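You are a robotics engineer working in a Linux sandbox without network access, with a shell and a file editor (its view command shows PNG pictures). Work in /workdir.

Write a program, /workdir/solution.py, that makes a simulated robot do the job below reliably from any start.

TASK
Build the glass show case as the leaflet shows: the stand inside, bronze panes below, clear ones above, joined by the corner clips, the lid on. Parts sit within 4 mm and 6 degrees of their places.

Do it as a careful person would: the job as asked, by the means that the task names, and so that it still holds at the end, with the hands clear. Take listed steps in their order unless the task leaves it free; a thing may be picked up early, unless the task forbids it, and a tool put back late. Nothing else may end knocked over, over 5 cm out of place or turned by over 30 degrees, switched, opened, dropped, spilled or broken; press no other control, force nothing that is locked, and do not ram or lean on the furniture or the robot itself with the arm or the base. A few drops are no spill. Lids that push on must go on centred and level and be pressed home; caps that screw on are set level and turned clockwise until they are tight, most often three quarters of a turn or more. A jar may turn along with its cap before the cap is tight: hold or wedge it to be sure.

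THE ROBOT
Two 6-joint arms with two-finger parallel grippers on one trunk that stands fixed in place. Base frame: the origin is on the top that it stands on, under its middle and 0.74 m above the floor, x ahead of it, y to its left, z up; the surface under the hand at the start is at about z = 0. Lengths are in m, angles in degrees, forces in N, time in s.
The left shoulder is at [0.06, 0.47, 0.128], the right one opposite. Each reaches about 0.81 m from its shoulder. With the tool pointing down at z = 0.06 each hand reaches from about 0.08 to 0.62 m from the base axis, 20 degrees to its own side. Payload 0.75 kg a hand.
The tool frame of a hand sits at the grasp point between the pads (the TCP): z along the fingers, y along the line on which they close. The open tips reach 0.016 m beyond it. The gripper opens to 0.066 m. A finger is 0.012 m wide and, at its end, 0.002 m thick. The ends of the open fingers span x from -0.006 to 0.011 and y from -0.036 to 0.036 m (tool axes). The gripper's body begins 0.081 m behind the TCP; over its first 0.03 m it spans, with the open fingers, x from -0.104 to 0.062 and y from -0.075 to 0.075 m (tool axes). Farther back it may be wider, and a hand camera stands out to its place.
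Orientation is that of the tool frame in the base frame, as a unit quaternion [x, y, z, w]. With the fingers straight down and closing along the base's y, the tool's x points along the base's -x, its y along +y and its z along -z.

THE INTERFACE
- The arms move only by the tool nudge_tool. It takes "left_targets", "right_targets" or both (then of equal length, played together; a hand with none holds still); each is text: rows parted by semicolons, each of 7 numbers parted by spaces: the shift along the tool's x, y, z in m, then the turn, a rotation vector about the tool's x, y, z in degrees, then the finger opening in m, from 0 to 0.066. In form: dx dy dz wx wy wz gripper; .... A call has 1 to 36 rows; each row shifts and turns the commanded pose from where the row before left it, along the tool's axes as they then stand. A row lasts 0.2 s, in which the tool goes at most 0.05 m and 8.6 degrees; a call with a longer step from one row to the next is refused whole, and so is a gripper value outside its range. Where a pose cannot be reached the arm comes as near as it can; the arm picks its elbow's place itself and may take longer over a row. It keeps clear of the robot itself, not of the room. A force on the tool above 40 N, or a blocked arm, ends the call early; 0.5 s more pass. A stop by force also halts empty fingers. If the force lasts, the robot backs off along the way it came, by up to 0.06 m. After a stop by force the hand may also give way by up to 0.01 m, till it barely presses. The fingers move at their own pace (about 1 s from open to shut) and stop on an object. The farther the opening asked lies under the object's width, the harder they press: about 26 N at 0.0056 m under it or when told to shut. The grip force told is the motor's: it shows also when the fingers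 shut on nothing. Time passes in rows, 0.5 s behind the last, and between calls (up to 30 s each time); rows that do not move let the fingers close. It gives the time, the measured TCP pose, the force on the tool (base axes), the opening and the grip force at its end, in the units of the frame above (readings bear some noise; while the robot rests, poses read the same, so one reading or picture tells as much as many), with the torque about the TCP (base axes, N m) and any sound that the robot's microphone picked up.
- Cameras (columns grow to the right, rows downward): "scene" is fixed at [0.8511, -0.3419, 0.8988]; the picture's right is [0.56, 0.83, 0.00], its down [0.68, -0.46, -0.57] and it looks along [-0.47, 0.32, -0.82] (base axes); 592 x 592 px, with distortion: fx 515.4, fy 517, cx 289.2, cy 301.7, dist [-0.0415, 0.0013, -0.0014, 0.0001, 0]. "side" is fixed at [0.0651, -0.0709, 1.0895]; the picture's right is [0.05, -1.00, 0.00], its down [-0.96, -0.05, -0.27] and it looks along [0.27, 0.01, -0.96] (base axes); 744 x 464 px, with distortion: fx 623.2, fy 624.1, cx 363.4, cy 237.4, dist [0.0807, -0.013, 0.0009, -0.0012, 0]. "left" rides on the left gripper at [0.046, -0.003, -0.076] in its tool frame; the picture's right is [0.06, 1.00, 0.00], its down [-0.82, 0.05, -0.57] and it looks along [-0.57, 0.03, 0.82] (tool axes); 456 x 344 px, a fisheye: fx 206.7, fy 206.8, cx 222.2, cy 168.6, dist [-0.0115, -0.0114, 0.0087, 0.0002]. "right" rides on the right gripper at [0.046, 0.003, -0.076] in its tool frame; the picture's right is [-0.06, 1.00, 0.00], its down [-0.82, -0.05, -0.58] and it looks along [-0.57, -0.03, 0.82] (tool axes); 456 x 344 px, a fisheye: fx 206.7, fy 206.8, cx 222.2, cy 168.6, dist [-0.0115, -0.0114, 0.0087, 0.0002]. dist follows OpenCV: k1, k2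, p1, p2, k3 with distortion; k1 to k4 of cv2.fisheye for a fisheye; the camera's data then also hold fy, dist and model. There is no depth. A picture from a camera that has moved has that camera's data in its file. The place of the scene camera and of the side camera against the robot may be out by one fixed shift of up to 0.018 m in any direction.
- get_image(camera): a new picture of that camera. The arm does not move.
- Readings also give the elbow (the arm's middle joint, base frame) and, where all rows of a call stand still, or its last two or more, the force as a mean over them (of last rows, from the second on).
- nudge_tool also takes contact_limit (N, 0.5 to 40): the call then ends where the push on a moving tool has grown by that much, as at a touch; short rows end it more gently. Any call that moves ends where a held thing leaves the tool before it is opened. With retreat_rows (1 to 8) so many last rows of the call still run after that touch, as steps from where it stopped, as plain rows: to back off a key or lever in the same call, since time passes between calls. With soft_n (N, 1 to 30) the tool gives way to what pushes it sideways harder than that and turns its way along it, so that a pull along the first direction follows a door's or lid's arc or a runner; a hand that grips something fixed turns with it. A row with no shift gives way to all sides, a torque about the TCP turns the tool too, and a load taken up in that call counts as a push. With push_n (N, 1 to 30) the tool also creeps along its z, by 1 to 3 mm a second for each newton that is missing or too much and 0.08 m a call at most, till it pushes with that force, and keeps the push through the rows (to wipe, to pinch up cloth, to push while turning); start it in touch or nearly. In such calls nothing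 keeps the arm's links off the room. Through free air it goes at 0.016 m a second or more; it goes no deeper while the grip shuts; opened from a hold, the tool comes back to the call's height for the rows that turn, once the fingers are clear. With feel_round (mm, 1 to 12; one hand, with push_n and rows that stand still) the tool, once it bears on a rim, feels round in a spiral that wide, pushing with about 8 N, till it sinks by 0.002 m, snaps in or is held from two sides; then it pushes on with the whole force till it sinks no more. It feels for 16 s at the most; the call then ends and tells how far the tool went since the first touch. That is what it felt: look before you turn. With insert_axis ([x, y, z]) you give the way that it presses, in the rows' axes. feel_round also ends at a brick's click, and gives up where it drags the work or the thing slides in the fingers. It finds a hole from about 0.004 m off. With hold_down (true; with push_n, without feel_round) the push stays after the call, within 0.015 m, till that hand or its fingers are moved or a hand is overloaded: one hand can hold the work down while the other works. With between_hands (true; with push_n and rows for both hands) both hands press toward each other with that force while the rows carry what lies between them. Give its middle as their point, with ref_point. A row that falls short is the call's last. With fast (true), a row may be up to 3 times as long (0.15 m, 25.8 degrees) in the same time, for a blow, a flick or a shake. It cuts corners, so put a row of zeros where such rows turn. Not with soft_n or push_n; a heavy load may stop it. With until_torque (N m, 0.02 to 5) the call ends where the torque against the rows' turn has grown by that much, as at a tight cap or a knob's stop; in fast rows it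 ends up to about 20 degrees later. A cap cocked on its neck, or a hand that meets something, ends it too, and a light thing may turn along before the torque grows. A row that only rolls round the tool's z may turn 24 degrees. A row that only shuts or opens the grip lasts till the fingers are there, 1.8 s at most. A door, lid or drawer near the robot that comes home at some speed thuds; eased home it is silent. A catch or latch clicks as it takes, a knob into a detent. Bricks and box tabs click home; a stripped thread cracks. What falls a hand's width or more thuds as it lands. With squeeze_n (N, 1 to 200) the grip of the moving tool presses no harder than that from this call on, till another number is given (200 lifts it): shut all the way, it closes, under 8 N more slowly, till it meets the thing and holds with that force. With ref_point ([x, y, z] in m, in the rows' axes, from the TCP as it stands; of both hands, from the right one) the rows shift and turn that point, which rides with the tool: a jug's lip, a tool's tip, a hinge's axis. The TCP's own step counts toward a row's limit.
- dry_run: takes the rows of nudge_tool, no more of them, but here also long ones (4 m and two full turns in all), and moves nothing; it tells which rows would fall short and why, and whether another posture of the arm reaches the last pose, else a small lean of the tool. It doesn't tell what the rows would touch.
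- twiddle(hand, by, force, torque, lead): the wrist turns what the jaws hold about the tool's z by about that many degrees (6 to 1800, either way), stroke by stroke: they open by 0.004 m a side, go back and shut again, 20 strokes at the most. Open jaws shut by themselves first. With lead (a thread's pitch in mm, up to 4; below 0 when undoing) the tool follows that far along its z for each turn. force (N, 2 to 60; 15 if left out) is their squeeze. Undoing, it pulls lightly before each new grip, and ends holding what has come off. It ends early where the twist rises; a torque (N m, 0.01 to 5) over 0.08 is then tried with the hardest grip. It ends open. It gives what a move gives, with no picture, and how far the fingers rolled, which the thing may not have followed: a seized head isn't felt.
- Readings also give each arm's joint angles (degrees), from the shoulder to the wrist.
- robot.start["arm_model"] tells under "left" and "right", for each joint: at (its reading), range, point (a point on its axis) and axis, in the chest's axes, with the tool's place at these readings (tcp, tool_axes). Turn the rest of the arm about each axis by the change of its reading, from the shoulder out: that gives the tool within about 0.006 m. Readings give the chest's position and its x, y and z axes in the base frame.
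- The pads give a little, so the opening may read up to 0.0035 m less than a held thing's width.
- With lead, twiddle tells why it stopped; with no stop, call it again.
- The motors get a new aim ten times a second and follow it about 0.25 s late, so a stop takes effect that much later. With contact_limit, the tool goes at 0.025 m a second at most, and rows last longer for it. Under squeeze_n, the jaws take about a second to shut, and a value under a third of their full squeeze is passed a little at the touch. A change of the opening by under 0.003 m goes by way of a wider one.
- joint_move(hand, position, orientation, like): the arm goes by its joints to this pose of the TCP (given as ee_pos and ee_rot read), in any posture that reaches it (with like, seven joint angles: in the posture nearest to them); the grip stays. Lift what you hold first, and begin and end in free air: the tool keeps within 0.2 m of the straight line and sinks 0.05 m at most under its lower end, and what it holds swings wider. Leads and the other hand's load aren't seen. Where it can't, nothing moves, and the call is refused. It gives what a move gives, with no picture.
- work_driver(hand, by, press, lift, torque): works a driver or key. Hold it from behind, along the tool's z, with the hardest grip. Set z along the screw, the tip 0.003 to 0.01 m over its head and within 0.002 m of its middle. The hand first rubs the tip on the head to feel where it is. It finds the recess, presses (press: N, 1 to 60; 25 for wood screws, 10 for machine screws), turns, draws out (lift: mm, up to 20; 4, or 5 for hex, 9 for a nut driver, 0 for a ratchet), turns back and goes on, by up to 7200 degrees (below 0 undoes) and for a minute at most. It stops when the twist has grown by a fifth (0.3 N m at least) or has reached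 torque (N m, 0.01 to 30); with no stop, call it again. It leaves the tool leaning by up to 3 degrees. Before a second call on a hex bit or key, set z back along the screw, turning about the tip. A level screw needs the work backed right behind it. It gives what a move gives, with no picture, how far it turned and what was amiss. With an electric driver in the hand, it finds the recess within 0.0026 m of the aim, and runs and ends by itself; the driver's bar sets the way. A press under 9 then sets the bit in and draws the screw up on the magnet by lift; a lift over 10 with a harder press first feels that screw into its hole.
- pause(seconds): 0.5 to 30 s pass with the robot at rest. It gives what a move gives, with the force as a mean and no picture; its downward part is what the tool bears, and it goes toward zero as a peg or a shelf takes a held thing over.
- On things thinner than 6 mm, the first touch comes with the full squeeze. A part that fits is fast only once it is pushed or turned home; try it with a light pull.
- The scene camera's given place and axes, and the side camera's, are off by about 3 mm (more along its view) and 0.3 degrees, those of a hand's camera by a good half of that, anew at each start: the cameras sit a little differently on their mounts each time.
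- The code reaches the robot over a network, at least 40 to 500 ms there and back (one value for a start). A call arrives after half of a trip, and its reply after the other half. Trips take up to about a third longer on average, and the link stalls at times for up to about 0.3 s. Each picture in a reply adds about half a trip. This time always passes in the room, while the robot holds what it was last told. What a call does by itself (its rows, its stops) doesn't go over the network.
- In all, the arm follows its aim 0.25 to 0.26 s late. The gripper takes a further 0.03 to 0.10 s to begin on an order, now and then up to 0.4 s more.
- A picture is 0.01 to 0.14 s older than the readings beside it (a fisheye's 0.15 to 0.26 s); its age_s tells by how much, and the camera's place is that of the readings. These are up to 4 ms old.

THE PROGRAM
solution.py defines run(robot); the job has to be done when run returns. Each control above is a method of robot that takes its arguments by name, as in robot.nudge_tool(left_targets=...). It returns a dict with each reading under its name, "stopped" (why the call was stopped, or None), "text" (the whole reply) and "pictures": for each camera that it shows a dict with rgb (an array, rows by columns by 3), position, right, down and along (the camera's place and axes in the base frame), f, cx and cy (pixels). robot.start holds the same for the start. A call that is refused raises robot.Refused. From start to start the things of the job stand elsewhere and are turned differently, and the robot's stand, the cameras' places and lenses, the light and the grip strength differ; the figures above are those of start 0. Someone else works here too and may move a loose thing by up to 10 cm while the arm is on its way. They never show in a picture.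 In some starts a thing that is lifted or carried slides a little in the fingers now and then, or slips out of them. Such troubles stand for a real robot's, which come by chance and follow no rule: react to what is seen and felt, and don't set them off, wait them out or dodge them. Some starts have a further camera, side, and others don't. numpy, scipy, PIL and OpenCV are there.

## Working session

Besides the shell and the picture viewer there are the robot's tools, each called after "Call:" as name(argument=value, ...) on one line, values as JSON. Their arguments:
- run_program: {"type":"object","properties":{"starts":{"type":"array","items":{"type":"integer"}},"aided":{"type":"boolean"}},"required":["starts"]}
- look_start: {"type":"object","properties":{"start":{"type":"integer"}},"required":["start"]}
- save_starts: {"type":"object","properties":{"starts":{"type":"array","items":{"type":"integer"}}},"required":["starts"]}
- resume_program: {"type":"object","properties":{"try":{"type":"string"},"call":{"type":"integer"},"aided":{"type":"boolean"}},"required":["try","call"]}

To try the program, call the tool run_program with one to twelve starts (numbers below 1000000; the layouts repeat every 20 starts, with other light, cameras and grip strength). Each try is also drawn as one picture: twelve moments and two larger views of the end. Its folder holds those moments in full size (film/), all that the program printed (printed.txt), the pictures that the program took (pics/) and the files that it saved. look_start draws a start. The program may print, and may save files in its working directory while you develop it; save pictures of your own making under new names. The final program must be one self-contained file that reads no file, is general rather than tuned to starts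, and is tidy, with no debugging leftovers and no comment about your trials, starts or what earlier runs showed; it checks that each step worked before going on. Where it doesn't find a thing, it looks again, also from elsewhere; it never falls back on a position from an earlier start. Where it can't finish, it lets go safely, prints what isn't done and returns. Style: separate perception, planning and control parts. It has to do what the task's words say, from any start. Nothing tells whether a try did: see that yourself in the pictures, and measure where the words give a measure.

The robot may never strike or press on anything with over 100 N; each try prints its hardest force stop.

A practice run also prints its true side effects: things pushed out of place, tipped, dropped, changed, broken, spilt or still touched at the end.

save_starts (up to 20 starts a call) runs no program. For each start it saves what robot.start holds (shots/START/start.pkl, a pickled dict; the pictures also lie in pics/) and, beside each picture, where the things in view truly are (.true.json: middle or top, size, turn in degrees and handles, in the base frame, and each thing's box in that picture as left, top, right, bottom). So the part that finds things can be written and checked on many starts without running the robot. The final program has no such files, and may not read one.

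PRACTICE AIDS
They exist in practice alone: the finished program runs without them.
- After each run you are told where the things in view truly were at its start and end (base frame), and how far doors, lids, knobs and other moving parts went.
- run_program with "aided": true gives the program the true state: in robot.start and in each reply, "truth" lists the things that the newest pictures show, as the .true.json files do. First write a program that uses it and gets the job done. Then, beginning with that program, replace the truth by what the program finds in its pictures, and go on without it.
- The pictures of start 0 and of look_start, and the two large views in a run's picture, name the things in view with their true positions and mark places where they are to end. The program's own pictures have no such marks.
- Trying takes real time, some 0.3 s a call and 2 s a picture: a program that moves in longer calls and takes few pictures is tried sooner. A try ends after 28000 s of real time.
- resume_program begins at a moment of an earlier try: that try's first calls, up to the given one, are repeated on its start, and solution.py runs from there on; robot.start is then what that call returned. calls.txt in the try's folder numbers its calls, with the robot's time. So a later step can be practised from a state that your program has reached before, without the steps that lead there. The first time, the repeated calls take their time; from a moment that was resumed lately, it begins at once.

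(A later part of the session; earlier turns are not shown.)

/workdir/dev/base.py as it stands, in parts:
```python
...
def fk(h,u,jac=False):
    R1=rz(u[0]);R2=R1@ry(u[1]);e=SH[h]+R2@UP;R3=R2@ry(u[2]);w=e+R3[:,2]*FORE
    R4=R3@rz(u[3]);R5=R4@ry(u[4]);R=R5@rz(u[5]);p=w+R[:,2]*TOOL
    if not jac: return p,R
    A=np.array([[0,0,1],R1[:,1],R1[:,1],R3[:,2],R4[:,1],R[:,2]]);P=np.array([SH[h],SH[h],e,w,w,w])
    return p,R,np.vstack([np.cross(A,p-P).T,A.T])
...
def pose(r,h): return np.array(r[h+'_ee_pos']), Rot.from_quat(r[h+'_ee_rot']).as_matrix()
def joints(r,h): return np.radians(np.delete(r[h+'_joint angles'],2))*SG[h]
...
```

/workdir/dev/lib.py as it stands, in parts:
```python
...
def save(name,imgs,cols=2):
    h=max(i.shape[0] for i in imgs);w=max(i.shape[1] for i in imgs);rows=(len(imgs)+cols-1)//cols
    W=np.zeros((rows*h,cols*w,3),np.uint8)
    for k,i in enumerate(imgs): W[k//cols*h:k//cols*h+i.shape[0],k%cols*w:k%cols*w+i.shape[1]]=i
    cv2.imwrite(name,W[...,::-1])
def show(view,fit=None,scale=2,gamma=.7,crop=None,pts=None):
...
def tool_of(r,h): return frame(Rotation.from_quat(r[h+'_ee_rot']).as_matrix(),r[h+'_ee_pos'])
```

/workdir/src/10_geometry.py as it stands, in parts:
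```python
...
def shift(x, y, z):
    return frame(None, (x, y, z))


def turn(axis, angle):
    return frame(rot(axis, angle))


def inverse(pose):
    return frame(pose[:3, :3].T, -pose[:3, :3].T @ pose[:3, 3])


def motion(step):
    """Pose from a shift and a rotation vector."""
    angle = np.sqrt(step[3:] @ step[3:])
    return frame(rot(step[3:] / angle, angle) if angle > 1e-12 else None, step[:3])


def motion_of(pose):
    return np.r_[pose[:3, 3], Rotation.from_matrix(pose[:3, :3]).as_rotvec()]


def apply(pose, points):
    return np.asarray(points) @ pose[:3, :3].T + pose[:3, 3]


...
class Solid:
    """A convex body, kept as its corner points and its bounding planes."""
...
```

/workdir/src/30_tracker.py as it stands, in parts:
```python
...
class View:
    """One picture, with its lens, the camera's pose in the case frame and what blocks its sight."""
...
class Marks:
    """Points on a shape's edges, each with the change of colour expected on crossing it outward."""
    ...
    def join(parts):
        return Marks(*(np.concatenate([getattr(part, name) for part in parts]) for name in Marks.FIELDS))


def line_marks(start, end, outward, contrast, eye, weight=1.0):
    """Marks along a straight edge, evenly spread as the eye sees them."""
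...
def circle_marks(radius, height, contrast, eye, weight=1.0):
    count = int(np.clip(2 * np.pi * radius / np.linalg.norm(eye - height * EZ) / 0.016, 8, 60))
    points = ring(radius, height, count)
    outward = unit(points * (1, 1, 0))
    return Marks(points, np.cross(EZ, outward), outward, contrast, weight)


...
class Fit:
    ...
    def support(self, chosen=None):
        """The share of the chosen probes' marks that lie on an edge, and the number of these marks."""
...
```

View /workdir/v/a.png

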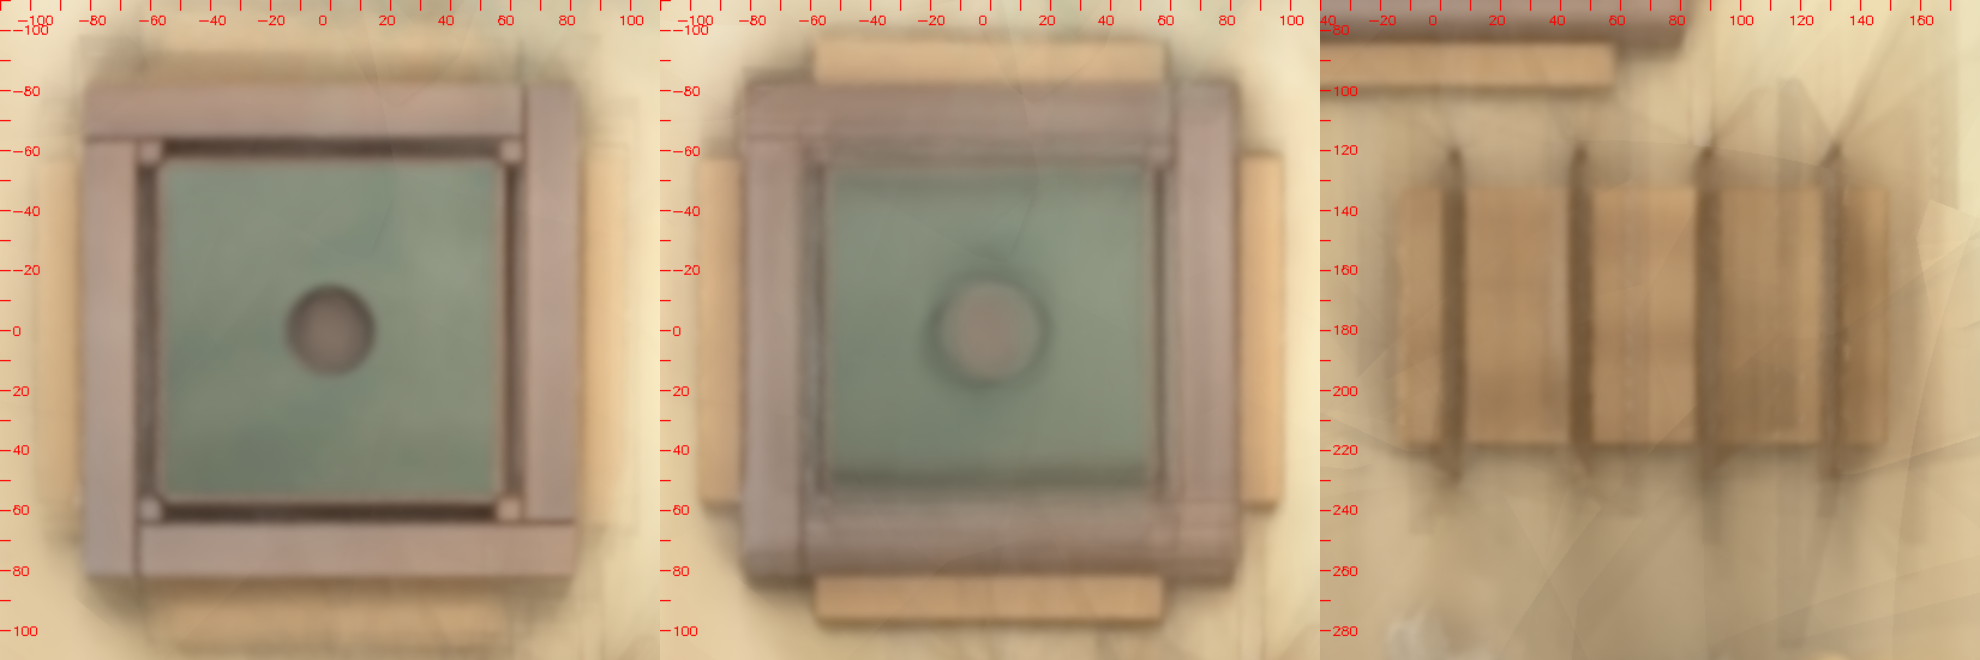

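```bash
cd /workdir; sed -i '1i import os; os.environ["OMP_NUM_THREADS"]="1"; os.environ["OPENBLAS_NUM_THREADS"]="1"' dev/lib.py; cat > src/20_shapes.py <<'EOF'
ANY = np.zeros(3)
BRIGHTER = np.full(3, 1 / 3)
GREENER = np.array([-1.5, 1.5, 0])
def finger_solids(width):
    blade = [(x, y, 18.5) for x in (-7, 8.5) for y in (-1.0, 4.5)] + [(19, 0.5, -50), (19, 31, -50), (-31, 6, -56), (-31, 31, -56), (-13,-0.5,-5)]
    root = [(x, y, z) for x, z in ((24, -42), (32, -47), (32, -57), (24, -81), (-31, -81), (-31, -53)) for y in (2, 30)]
    return [Solid((np.array(p) * MM + (0, width / 2, 0)) * (1, side, 1)) for p in (blade, root) for side in (1, -1)]
PALM = box((-.104,.036),(-.075,.075),(-.111,-.079))
class Pane:
    def __init__(s,rim): s.rim=np.array(rim,float); s.half=np.array([54.5,2.5,54.5])*MM
    def marks(s,eye):
        m=[];w,t,_=s.half
        for out,along in ((EX,EZ),(-EX,EZ),(EZ,EX),(-EZ,EX)):
            facing=eye@out>w
            for side in (1,-1):
                mid=out*w+EY*t*side
                m.append(line_marks(mid-along*w,mid+along*w,EY*side,-s.rim,eye,.5 if facing else .25))
        return Marks.join(m)
BRONZE=Pane(-BRIGHTER);CLEAR=Pane((-.9,.5,.1))
EOF
cat > dev/t.py <<'EOF'
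exec(open('dev/lib.py').read())
class Lines:
    def __init__(s,f): s.marks=f
def sq(r,z,con,w,cond=lambda e,n:True,L=None):
    def f(eye):
        m=[line_marks([0,0,0],[0,0,1e-5],EX,ANY,eye)]
        for k in range(4):
            R=rot(EZ,k*np.pi/2);n=R@EX;l=L or r
            if cond(eye,n): m.append(line_marks(R@(r,-l,z),R@(r,l,z),n,con,eye,w))
        return Marks.join(m)
    return Lines(f)
def board(eye):
    m=[];c=[(.195,-.42),(.195,.42),(-.135,.42),(-.135,-.42)]
    for k in range(4):
        n=rot(EZ,k*np.pi/2)@EX;a=np.r_[c[k],.015]
        if (eye-a)@n<0: m.append(line_marks(a,np.r_[c[(k+1)%4],.015],n,[-1,0,0],eye))
    return Marks.join(m)
I=np.eye(4)
shapes={'board':(Lines(board),I),'far':(sq(.082,.043,BRIGHTER,1,lambda e,n:e@n<.082),I),'near':(sq(.082,.043,ANY,.2,lambda e,n:e@n>.09),I),
 'nearfoot':(sq(.082,.025,BRIGHTER,.2,lambda e,n:e@n>.09,.056),I),
 'felt':(sq(.055,.043,-GREENER,.3),I),'groove_o_far':(sq(.0645,.043,BRIGHTER,.3,lambda e,n:e@n<.06,.055),I),'groove_o_near':(sq(.0645,.043,BRIGHTER,.3,lambda e,n:e@n>.07,.055),I),
 'hole':(Lines(lambda e:circle_marks(.015,.043,ANY,e,.5)),I)}
for i in range(4):
    shapes['b%d'%i]=(BRONZE,shift(.005+.042*i,.175,.0695)@turn(EZ,np.pi/2));shapes['c%d'%i]=(CLEAR,shift(.005+.042*i,-.175,.0695)@turn(EZ,np.pi/2))
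solids=[box((-.082,.082),(-.082,.082),(.015,.043)),box((-.012,.149),(.132,.218),(.015,.031)),box((-.012,.149),(-.218,-.132),(.015,.031))]
out=pickle.load(open('dev/cal.pkl','rb'));res={k:[] for k in shapes};new={};ims=[]
for st in out:
  new[st]=[]
  for p,P,sup,info in out[st]:
    v=View(p['p']);v.pose=P;h=p['cam'];tool=P@inverse(v.read_pose)@tool_of(p['read'],h)
    v.blockers=[s.at(tool) for s in finger_solids(.066)+[PALM]]
    S=np.r_[[8*MM]*3,[1.5*DEG]*3]
    f=Fit(lambda x:[(v,v.pose@motion(x*S),s,M) for s,M in shapes.values()],6,lambda x:solids,(7,3),500)
    P2=v.pose@motion(f.x*S);new[st].append((p,P2,f.support(),f.information/np.outer(S,S)))
    if st==9 and len(new[st])%11==3: ims.append(show(v,f,2))
    k=0
    for name,pr in zip(shapes,f.probes):
        n=len(pr.points);hit=(f.strengths*np.exp(-.5*(f.misses/1.5)**2))[k:k+n];ms=f.misses[k:k+n][np.arange(n),hit.argmax(1)]
        dist=np.linalg.norm(apply(shapes[name][1],pr.points)-P2[:3,3],axis=1)
        res[name].append(np.c_[ms,hit.max(1,initial=0),dist]);k+=n
  print(st,np.array([o[2][0] for o in new[st]]).mean())
for k,r in res.items():
    r=np.vstack(r);g=r[:,1]>.3;near=r[:,2]<.22
    print(k,len(r),'hit %.2f'%g.mean(),'px near %.2f far %.2f sd %.2f'%(np.median(r[g&near,0]),np.median(r[g&~near,0]),r[g,0].std()))
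pickle.dump(new,open('dev/cal2.pkl','wb'));save('v/a.png',ims[:4],2)
EOF
time python3 dev/t.py
```

```text
0 0.6841422367208145
9 0.6816807433286765
5 0.6632944277609532
board 16117 hit 0.94 px near 0.07 far -0.07 sd 0.27
far 7133 hit 0.84 px near 0.17 far 0.16 sd 0.51
near 3688 hit 0.92 px near -0.37 far -0.12 sd 0.58
nearfoot 2435 hit 0.93 px near -0.07 far 0.26 sd 0.67
felt 7584 hit 0.98 px near -0.44 far -0.44 sd 0.38
groove_o_far 4494 hit 0.97 px near 0.35 far 0.20 sd 0.33
groove_o_near 2849 hit 0.97 px near 0.10 far 0.11 sd 0.43
hole 2108 hit 0.96 px near 0.94 far -0.05 sd 0.44
b0 7591 hit 0.76 px near -0.16 far 0.03 sd 0.67
c0 6699 hit 0.77 px near -0.05 far 0.18 sd 0.51
b1 7323 hit 0.72 px near -0.14 far 0.08 sd 0.66
c1 6689 hit 0.76 px near -0.10 far 0.23 sd 0.54
b2 6858 hit 0.73 px near -0.20 far 0.08 sd 0.64
c2 6398 hit 0.75 px near -0.15 far 0.22 sd 0.54
b3 6189 hit 0.72 px near -0.22 far 0.10 sd 0.64
c3 5803 hit 0.70 px near -0.16 far 0.26 sd 0.55
real	0m30.291s
user	0m28.978s
sys	0m0.327s
```

View /workdir/v/a.png

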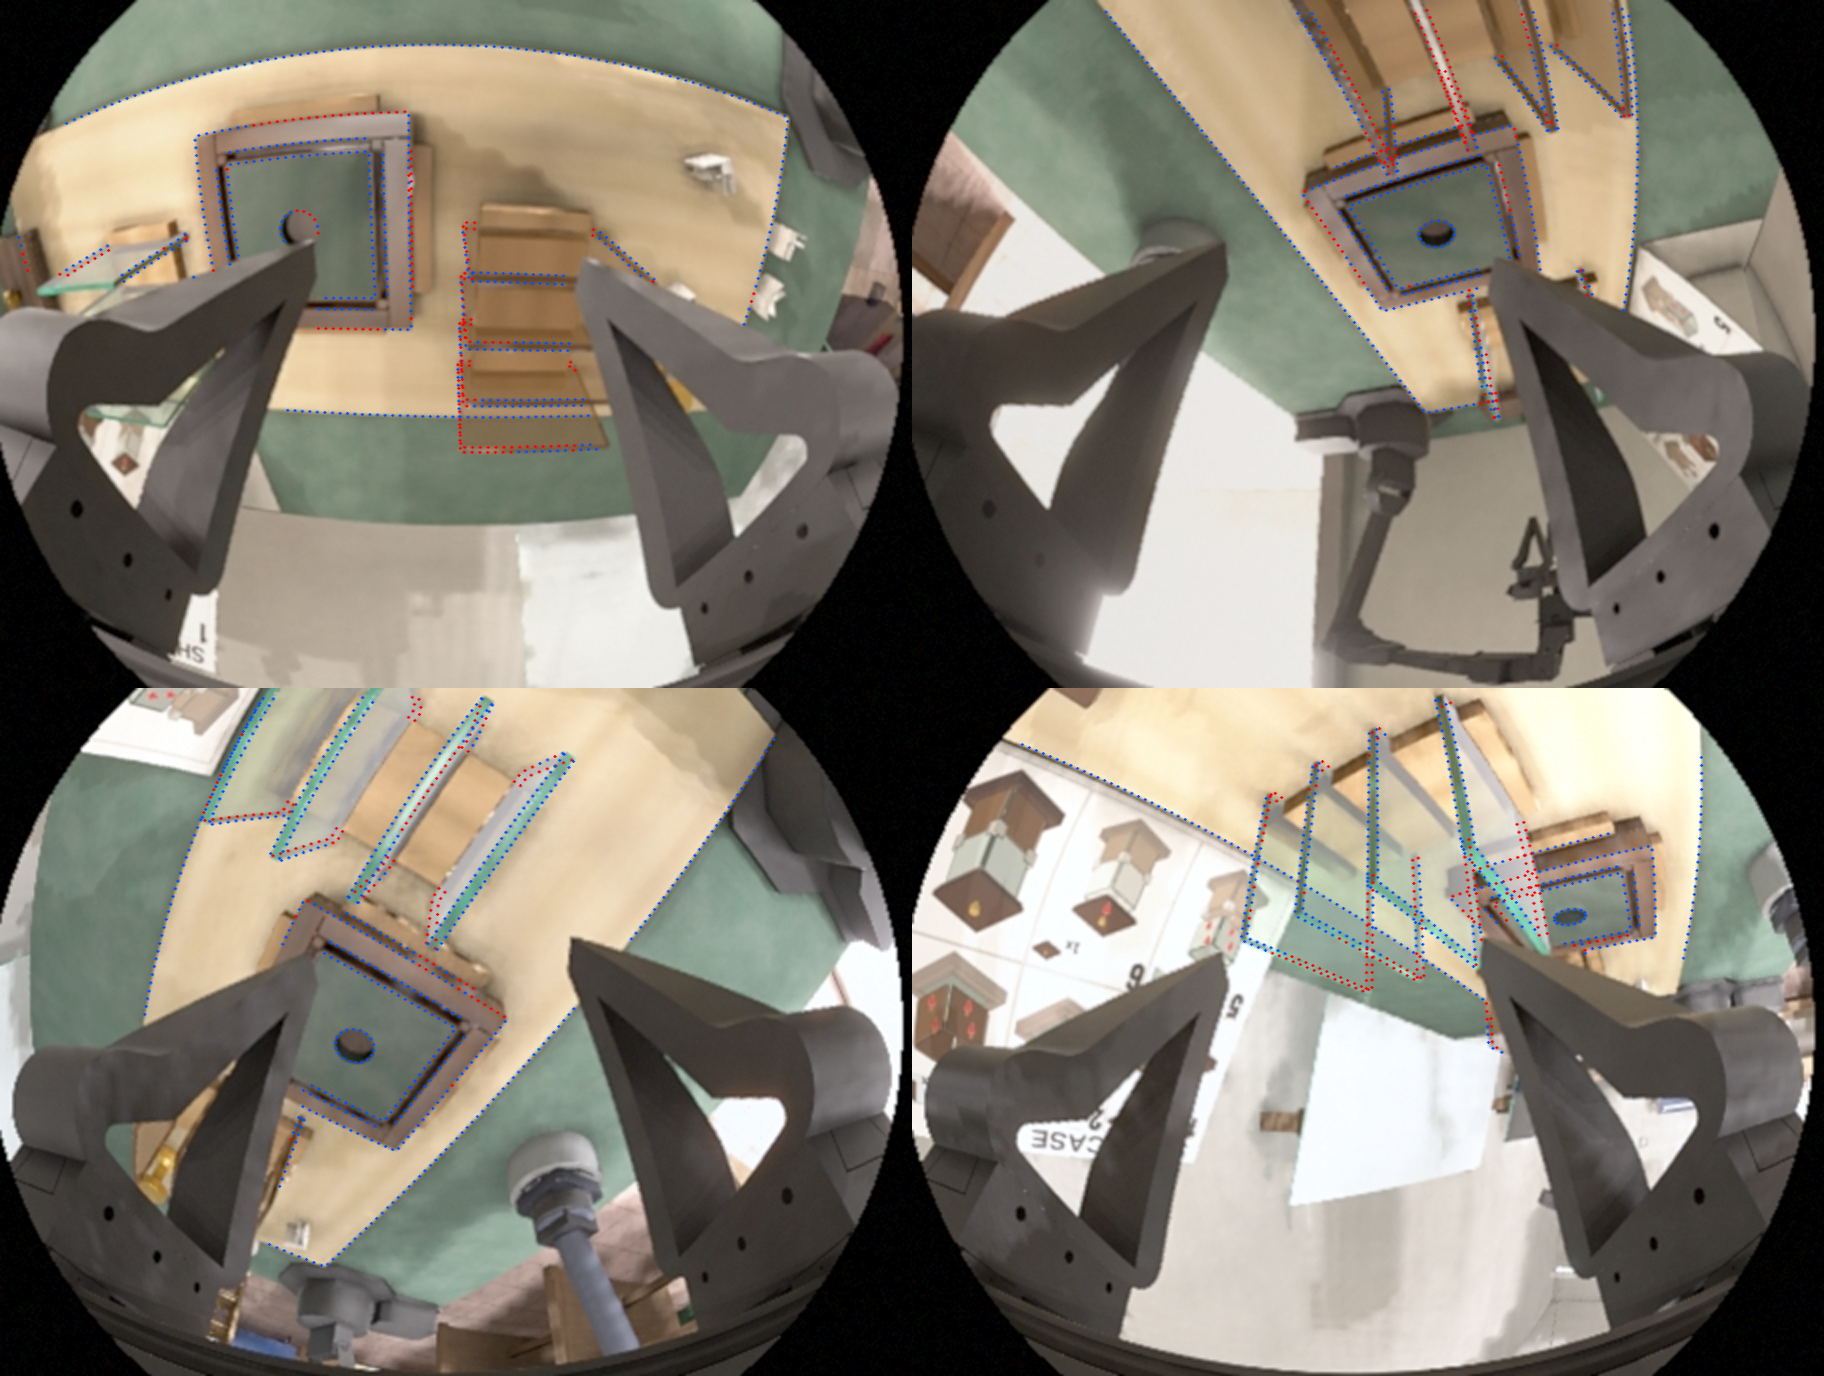

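```bash
cd /workdir; cat > dev/t3.py <<'EOF'
exec(open('dev/lib.py').read())
ns={};exec(open('dev/base.py').read(),ns);fk,ik,joints=ns['fk'],ns['ik'],ns['joints']
cal=pickle.load(open('dev/cal2.pkl','rb'));C={0:[.305,0,0],9:[.255,-.05,0],5:[.305,-.05,0]}
def grav(h,u):
    p,R,J=fk(h,u,True);w=p-R[:,2]*.2;e=ns['SH'][h]+ns['rz'](u[0])@ns['ry'](u[1])@ns['UP'];s=ns['SH'][h]
    A=J[3:].T;P=[s,s,e,w,w,w];tau=np.zeros(6)
    for m,c,n in((.8,s+.7*(e-s),2),(.75,e+.55*(w-e),3),(.9,w+R@[-.008,0,.09],6)):
        for j in range(n): tau[j]+=A[j]@np.cross(c-P[j],[0,0,-9.81*m])
    return tau
for st in cal:
  d=pickle.load(open(f'runs/006_start{st}/log.pkl','rb'))
  for h in('left','right'):
    rows=[]
    for p,P,sup,info in cal[st]:
        if p['cam']!=h: continue
        v=View(p['p']);read=inverse(shift(*C[st]))@v.read_pose;u=joints(p['read'],h);tp,R,J=fk(h,u,True)
        e=motion_of(inverse(read)@P);Rc=read[:3,:3];r=v.read_pose[:3,3]-tp
        Jc=np.vstack([Rc.T@(J[:3]+np.cross(J[3:].T,r).T),Rc.T@J[3:]])
        L=[l for l in d['log'] if l['r']['clock']<=p['read']['clock'] and l['h']==h];dirn=np.sign(u-joints(L[-2]['r'],h))
        Bs=np.zeros((6,6));Bs[:3,:3]=Rc.T;Bs[:3,3:]=Rc.T@np.cross(np.eye(3),read[:3,3]).T;Bs[3:,3:]=Rc.T
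        cov=np.linalg.inv(info+np.eye(6))+np.diag([.3e-3**2]*3+[(.05*DEG)**2]*3)
        rows.append((e,Jc,grav(h,u),dirn,np.linalg.cholesky(np.linalg.inv(cov)).T,Bs,u))
    for name in('off','off+flex','+backlash','+gsign','+scale','+base'):
        def A(r):
            e,Jc,g,dn,_,Bs,u=r;a=[Jc*2*DEG,np.diag([2e-3]*3+[.3*DEG]*3)]
            if name!='off':a.append(Jc*g*np.array([0,.3,.3,2,2,2])*DEG)
            if name=='+backlash':a.append(Jc*dn*.5*DEG)
            if name=='+gsign':a.append(Jc*np.tanh(g/.05)*.5*DEG)
            if name=='+scale':a.append(Jc*np.sin(u)*1*DEG);a.append(Jc*np.cos(u)*1*DEG)
            if name=='+base':a.append(Bs*np.r_[[5e-3]*3,[.5*DEG]*3])
            return np.hstack(a)
        M=np.vstack([r[4]@A(r) for r in rows]);y=np.concatenate([r[4]@r[0] for r in rows]);x=np.linalg.solve(M.T@M+np.eye(M.shape[1]),M.T@y)
        E=np.array([r[0]-A(r)@x for r in rows])/np.r_[[MM]*3,[DEG]*3]
        print(st,h,'%-9s'%name,'chi %.2f'%(y-M@x).std(),E.std(0),*((x[:6]*2,x[6:9]*2,x[12:18]*[0,.3,.3,2,2,2]) if name=='off+flex' else [x[18:]] if name in('+backlash','+gsign') else []))
EOF
python3 dev/t3.py
```

```text
0 left off       chi 1.91 [2.03 1.61 0.68 0.18 0.3  0.17]
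0 left off+flex  chi 1.89 [2.01 1.54 0.77 0.19 0.3  0.17] [-1.79  0.44 -0.75  4.13 -0.89 -3.76] [ 0.44  0.3  -0.4 ] [ 0.   -0.01  0.16 -0.16 -0.25  0.37]
0 left +backlash chi 1.78 [1.91 1.48 0.69 0.19 0.28 0.17] [-0.11 -0.01  0.1  -0.06  0.22 -0.08]
0 left +gsign    chi 1.88 [2.02 1.54 0.77 0.19 0.3  0.17] [ 0.    0.05 -0.08 -0.13  0.07  0.69]
0 left +scale    chi 1.61 [1.87 1.15 0.73 0.16 0.28 0.15]
0 left +base     chi 0.73 [0.61 0.54 0.29 0.1  0.1  0.07]
0 right off       chi 1.57 [0.95 1.11 0.96 0.13 0.16 0.12]
0 right off+flex  chi 1.27 [0.95 1.1  0.65 0.14 0.15 0.12] [ 0.17 -1.45  1.45  0.59 -2.16  0.51] [-0.96 -0.76 -3.25] [ 0.    0.06 -0.04  0.51  0.02  0.08]
0 right +backlash chi 1.24 [0.95 1.11 0.62 0.14 0.15 0.11] [ 0.03 -0.04 -0.01  0.02 -0.06 -0.06]
0 right +gsign    chi 1.27 [0.95 1.11 0.65 0.14 0.15 0.12] [ 0.   -0.17  0.17  0.07  0.06  0.1 ]
0 right +scale    chi 1.12 [0.8  1.04 0.56 0.13 0.16 0.11]
0 right +base     chi 0.72 [0.56 0.68 0.43 0.11 0.11 0.07]
9 left off       chi 2.07 [1.78 1.7  1.15 0.18 0.37 0.19]
9 left off+flex  chi 1.80 [1.56 1.55 0.99 0.17 0.32 0.17] [-0.36 -1.39  1.39 -1.12 -1.81 -2.93] [-0.98 -0.52  1.94] [ 0.    0.1  -0.17  0.23 -0.32  0.73]
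9 left +backlash chi 1.76 [1.52 1.52 0.95 0.17 0.32 0.17] [ 0.01  0.04 -0.03 -0.   -0.12 -0.04]
9 left +gsign    chi 1.78 [1.54 1.54 0.98 0.16 0.32 0.17] [ 0.   -0.16  0.17  0.02 -0.2   1.17]
9 left +scale    chi 1.70 [1.5  1.4  1.01 0.15 0.28 0.17]
9 left +base     chi 0.64 [0.62 0.45 0.37 0.05 0.1  0.07]
9 right off       chi 2.42 [1.88 2.35 0.98 0.36 0.28 0.29]
9 right off+flex  chi 2.37 [1.88 2.24 0.96 0.35 0.28 0.29] [ 1.58  0.27 -1.32 -3.98 -0.66 -0.38] [ 2.46 -1.02 -2.14] [ 0.    0.03  0.34 -0.18 -0.28  0.32]
9 right +backlash chi 2.28 [1.79 2.13 0.98 0.34 0.27 0.27] [-0.05 -0.08  0.02 -0.13  0.17 -0.09]
9 right +gsign    chi 2.29 [1.88 2.13 0.99 0.34 0.26 0.27] [ 0.    0.03 -0.16  0.22  0.51  0.57]
9 right +scale    chi 2.20 [1.81 2.15 0.97 0.33 0.27 0.25]
9 right +base     chi 0.68 [0.76 0.45 0.3  0.08 0.12 0.06]
5 left off       chi 0.95 [0.9  0.73 0.7  0.12 0.14 0.1 ]
5 left off+flex  chi 0.87 [0.9  0.73 0.62 0.13 0.14 0.1 ] [ 0.28  0.13  0.01 -0.41  0.21 -1.31] [-1.28 -0.1   0.57] [ 0.   -0.02  0.04 -0.22 -0.19 -0.15]
5 left +backlash chi 0.85 [0.88 0.71 0.61 0.13 0.15 0.1 ] [0.01 0.06 0.07 0.04 0.02 0.05]
5 left +gsign    chi 0.86 [0.9  0.73 0.62 0.13 0.14 0.1 ] [ 0.    0.01 -0.   -0.04 -0.03 -0.25]
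5 left +scale    chi 0.79 [0.84 0.73 0.59 0.12 0.13 0.09]
5 left +base     chi 0.77 [0.86 0.66 0.65 0.11 0.14 0.09]
5 right off       chi 1.92 [1.21 1.37 1.26 0.22 0.14 0.12]
5 right off+flex  chi 1.63 [1.1  1.28 0.96 0.25 0.17 0.14] [-0.09 -1.42  1.53  1.48 -1.7   4.86] [ 0.25  1.21 -3.01] [ 0.    0.06 -0.12  0.58 -0.01 -0.61]
5 right +backlash chi 1.60 [1.09 1.3  0.91 0.25 0.16 0.14] [ 0.05 -0.07 -0.02  0.01 -0.09  0.08]
5 right +gsign    chi 1.57 [1.11 1.25 0.92 0.25 0.17 0.13] [ 0.   -0.16  0.17 -0.3  -0.05 -1.14]
5 right +scale    chi 1.39 [0.88 1.28 0.66 0.23 0.17 0.14]
5 right +base     chi 0.65 [0.46 0.57 0.4  0.11 0.09 0.06]
```

```bash
cd /workdir; ls -la . src dev runs; cat src/10_geometry.py
```

```text
.:
total 48
drwxr-xr-x  9 agent agent 4096 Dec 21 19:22 .
drwxr-xr-x 22 root  root  4096 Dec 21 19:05 ..
drwxr-xr-x  2 agent agent 4096 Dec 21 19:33 dev
drwxr-xr-x  2 agent agent 4096 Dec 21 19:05 pics
drwxr-xr-x  9 agent agent 4096 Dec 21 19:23 runs
drwxr-xr-x 22 agent agent 4096 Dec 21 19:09 shots
-rw-r--r--  1 agent agent 6075 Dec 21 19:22 solution.py
drwxr-xr-x  2 agent agent 4096 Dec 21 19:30 src
drwxr-xr-x  3 agent agent 4096 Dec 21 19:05 start0
drwxr-xr-x  2 agent agent 4096 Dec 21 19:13 v

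dev:
total 123352
drwxr-xr-x 2 agent agent     4096 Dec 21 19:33 .
drwxr-xr-x 9 agent agent     4096 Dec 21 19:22 ..
-rw-r--r-- 1 agent agent     4719 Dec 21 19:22 base.py
-rw-r--r-- 1 agent agent 63125971 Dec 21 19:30 cal.pkl
-rw-r--r-- 1 agent agent 63126002 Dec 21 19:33 cal2.pkl
-rw-r--r-- 1 agent agent     1480 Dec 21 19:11 e1.py
-rw-r--r-- 1 agent agent      802 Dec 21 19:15 e2.py
-rw-r--r-- 1 agent agent     1015 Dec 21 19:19 e3.py
-rw-r--r-- 1 agent agent     1356 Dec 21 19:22 e4.py
-rw-r--r-- 1 agent agent     1276 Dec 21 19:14 kin.py
-rw-r--r-- 1 agent agent     1584 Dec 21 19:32 lib.py
-rw-r--r-- 1 agent agent     2664 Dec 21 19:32 t.py
-rw-r--r-- 1 agent agent     1415 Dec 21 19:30 t2.py
-rw-r--r-- 1 agent agent     2314 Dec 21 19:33 t3.py
-rw-r--r-- 1 agent agent     2388 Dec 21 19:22 vis0.py

runs:
total 36
drwxr-xr-x 9 agent agent 4096 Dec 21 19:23 .
drwxr-xr-x 9 agent agent 4096 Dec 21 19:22 ..
drwxr-xr-x 4 agent agent 4096 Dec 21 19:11 002_start0
drwxr-xr-x 4 agent agent 4096 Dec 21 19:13 003_start0
drwxr-xr-x 4 agent agent 4096 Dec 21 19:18 004_start0
drwxr-xr-x 4 agent agent 4096 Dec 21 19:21 005_start0
drwxr-xr-x 4 agent agent 4096 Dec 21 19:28 006_start0
drwxr-xr-x 4 agent agent 4096 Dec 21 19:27 006_start5
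drwxr-xr-x 4 agent agent 4096 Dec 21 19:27 006_start9

src:
total 28
drwxr-xr-x 2 agent agent  4096 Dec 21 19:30 .
drwxr-xr-x 9 agent agent  4096 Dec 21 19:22 ..
-rw-r--r-- 1 agent agent  3803 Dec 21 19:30 10_geometry.py
-rw-r--r-- 1 agent agent  1031 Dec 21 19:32 20_shapes.py
-rw-r--r-- 1 agent agent 11876 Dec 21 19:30 30_tracker.py
"""Builds the glass show case: stand, bronze panes, corner clips, clear panes, lid.

All planning is done in the case frame: its origin lies on the table under the plinth's middle,
its x runs along the racks, its y toward the bronze rack, its z up.
"""
import itertools

import cv2
import numpy as np
from scipy.spatial import ConvexHull
from scipy.spatial.transform import Rotation

# ======================================================================================
# Geometry
# ======================================================================================

MM = 1e-3
DEG = np.pi / 180
EX, EY, EZ = np.eye(3)


def rot(axis, angle):
    """Rotation matrix about a unit axis."""
    x, y, z = axis
    cross = np.array([[0, -z, y], [z, 0, -x], [-y, x, 0]], float)
    return np.eye(3) + np.sin(angle) * cross + (1 - np.cos(angle)) * cross @ cross


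def frame(rotation=None, position=None):
    pose = np.eye(4)
    if rotation is not None:
        pose[:3, :3] = rotation
    if position is not None:
        pose[:3, 3] = position
    return pose


def shift(x, y, z):
    return frame(None, (x, y, z))


def turn(axis, angle):
    return frame(rot(axis, angle))


def inverse(pose):
    return frame(pose[:3, :3].T, -pose[:3, :3].T @ pose[:3, 3])


def motion(step):
    """Pose from a shift and a rotation vector."""
    angle = np.sqrt(step[3:] @ step[3:])
    return frame(rot(step[3:] / angle, angle) if angle > 1e-12 else None, step[:3])


def motion_of(pose):
    return np.r_[pose[:3, 3], Rotation.from_matrix(pose[:3, :3]).as_rotvec()]


def apply(pose, points):
    return np.asarray(points) @ pose[:3, :3].T + pose[:3, 3]


def nudged(pose, step):
    """The pose shifted and turned about its own origin, along the outer frame's axes."""
    return frame(motion(step)[:3, :3] @ pose[:3, :3], pose[:3, 3] + step[:3])


def offset(pose, goal):
    """The step by which nudged() takes a pose to a goal."""
    return np.r_[goal[:3, 3] - pose[:3, 3], Rotation.from_matrix(goal[:3, :3] @ pose[:3, :3].T).as_rotvec()]


def unit(vectors):
    vectors = np.asarray(vectors, float)
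    return vectors / (np.linalg.norm(vectors, axis=-1, keepdims=True) + 1e-12)


def corners(*spans):
    return np.array(list(itertools.product(*spans)), float)


class Solid:
    """A convex body, kept as its corner points and its bounding planes."""

    def __init__(self, points, planes=None):
        self.points = np.asarray(points, float)
        self.planes = np.unique(ConvexHull(self.points).equations.round(7), axis=0) if planes is None else planes

    def at(self, pose):
        normals = self.planes[:, :3] @ pose[:3, :3].T
        return Solid(apply(pose, self.points), np.c_[normals, self.planes[:, 3] - normals @ pose[:3, 3]])

    def distance(self, points):
        """A lower bound of the points' distances from the body; below zero inside it."""
        return (points @ self.planes[:, :3].T + self.planes[:, 3]).max(-1)

    def hides(self, eye, points, grown=0.0):
        """Which lines of sight from the eye pass through the body before they reach their points."""
        start = self.planes[:, :3] @ eye + self.planes[:, 3] - grown
        rate = (points - eye) @ self.planes[:, :3].T
        rate = np.where(np.abs(rate) < 1e-12, 1e-12, rate)
        hit = -start / rate
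        enter = np.where(rate < 0, hit, 0).max(-1)
        leave = np.where(rate > 0, hit, 1).min(-1)
        return np.maximum(enter, 0) < np.minimum(leave, 1)


def box(xs, ys, zs):
    return Solid(corners(xs, ys, zs))


def ring(radius, height, count=12):
    angles = np.arange(count) * 2 * np.pi / count
    return np.c_[radius * np.cos(angles), radius * np.sin(angles), np.full(count, height)]


def cylinder(radius, low, high):
    return Solid(np.r_[ring(radius, low), ring(radius, high)])
```

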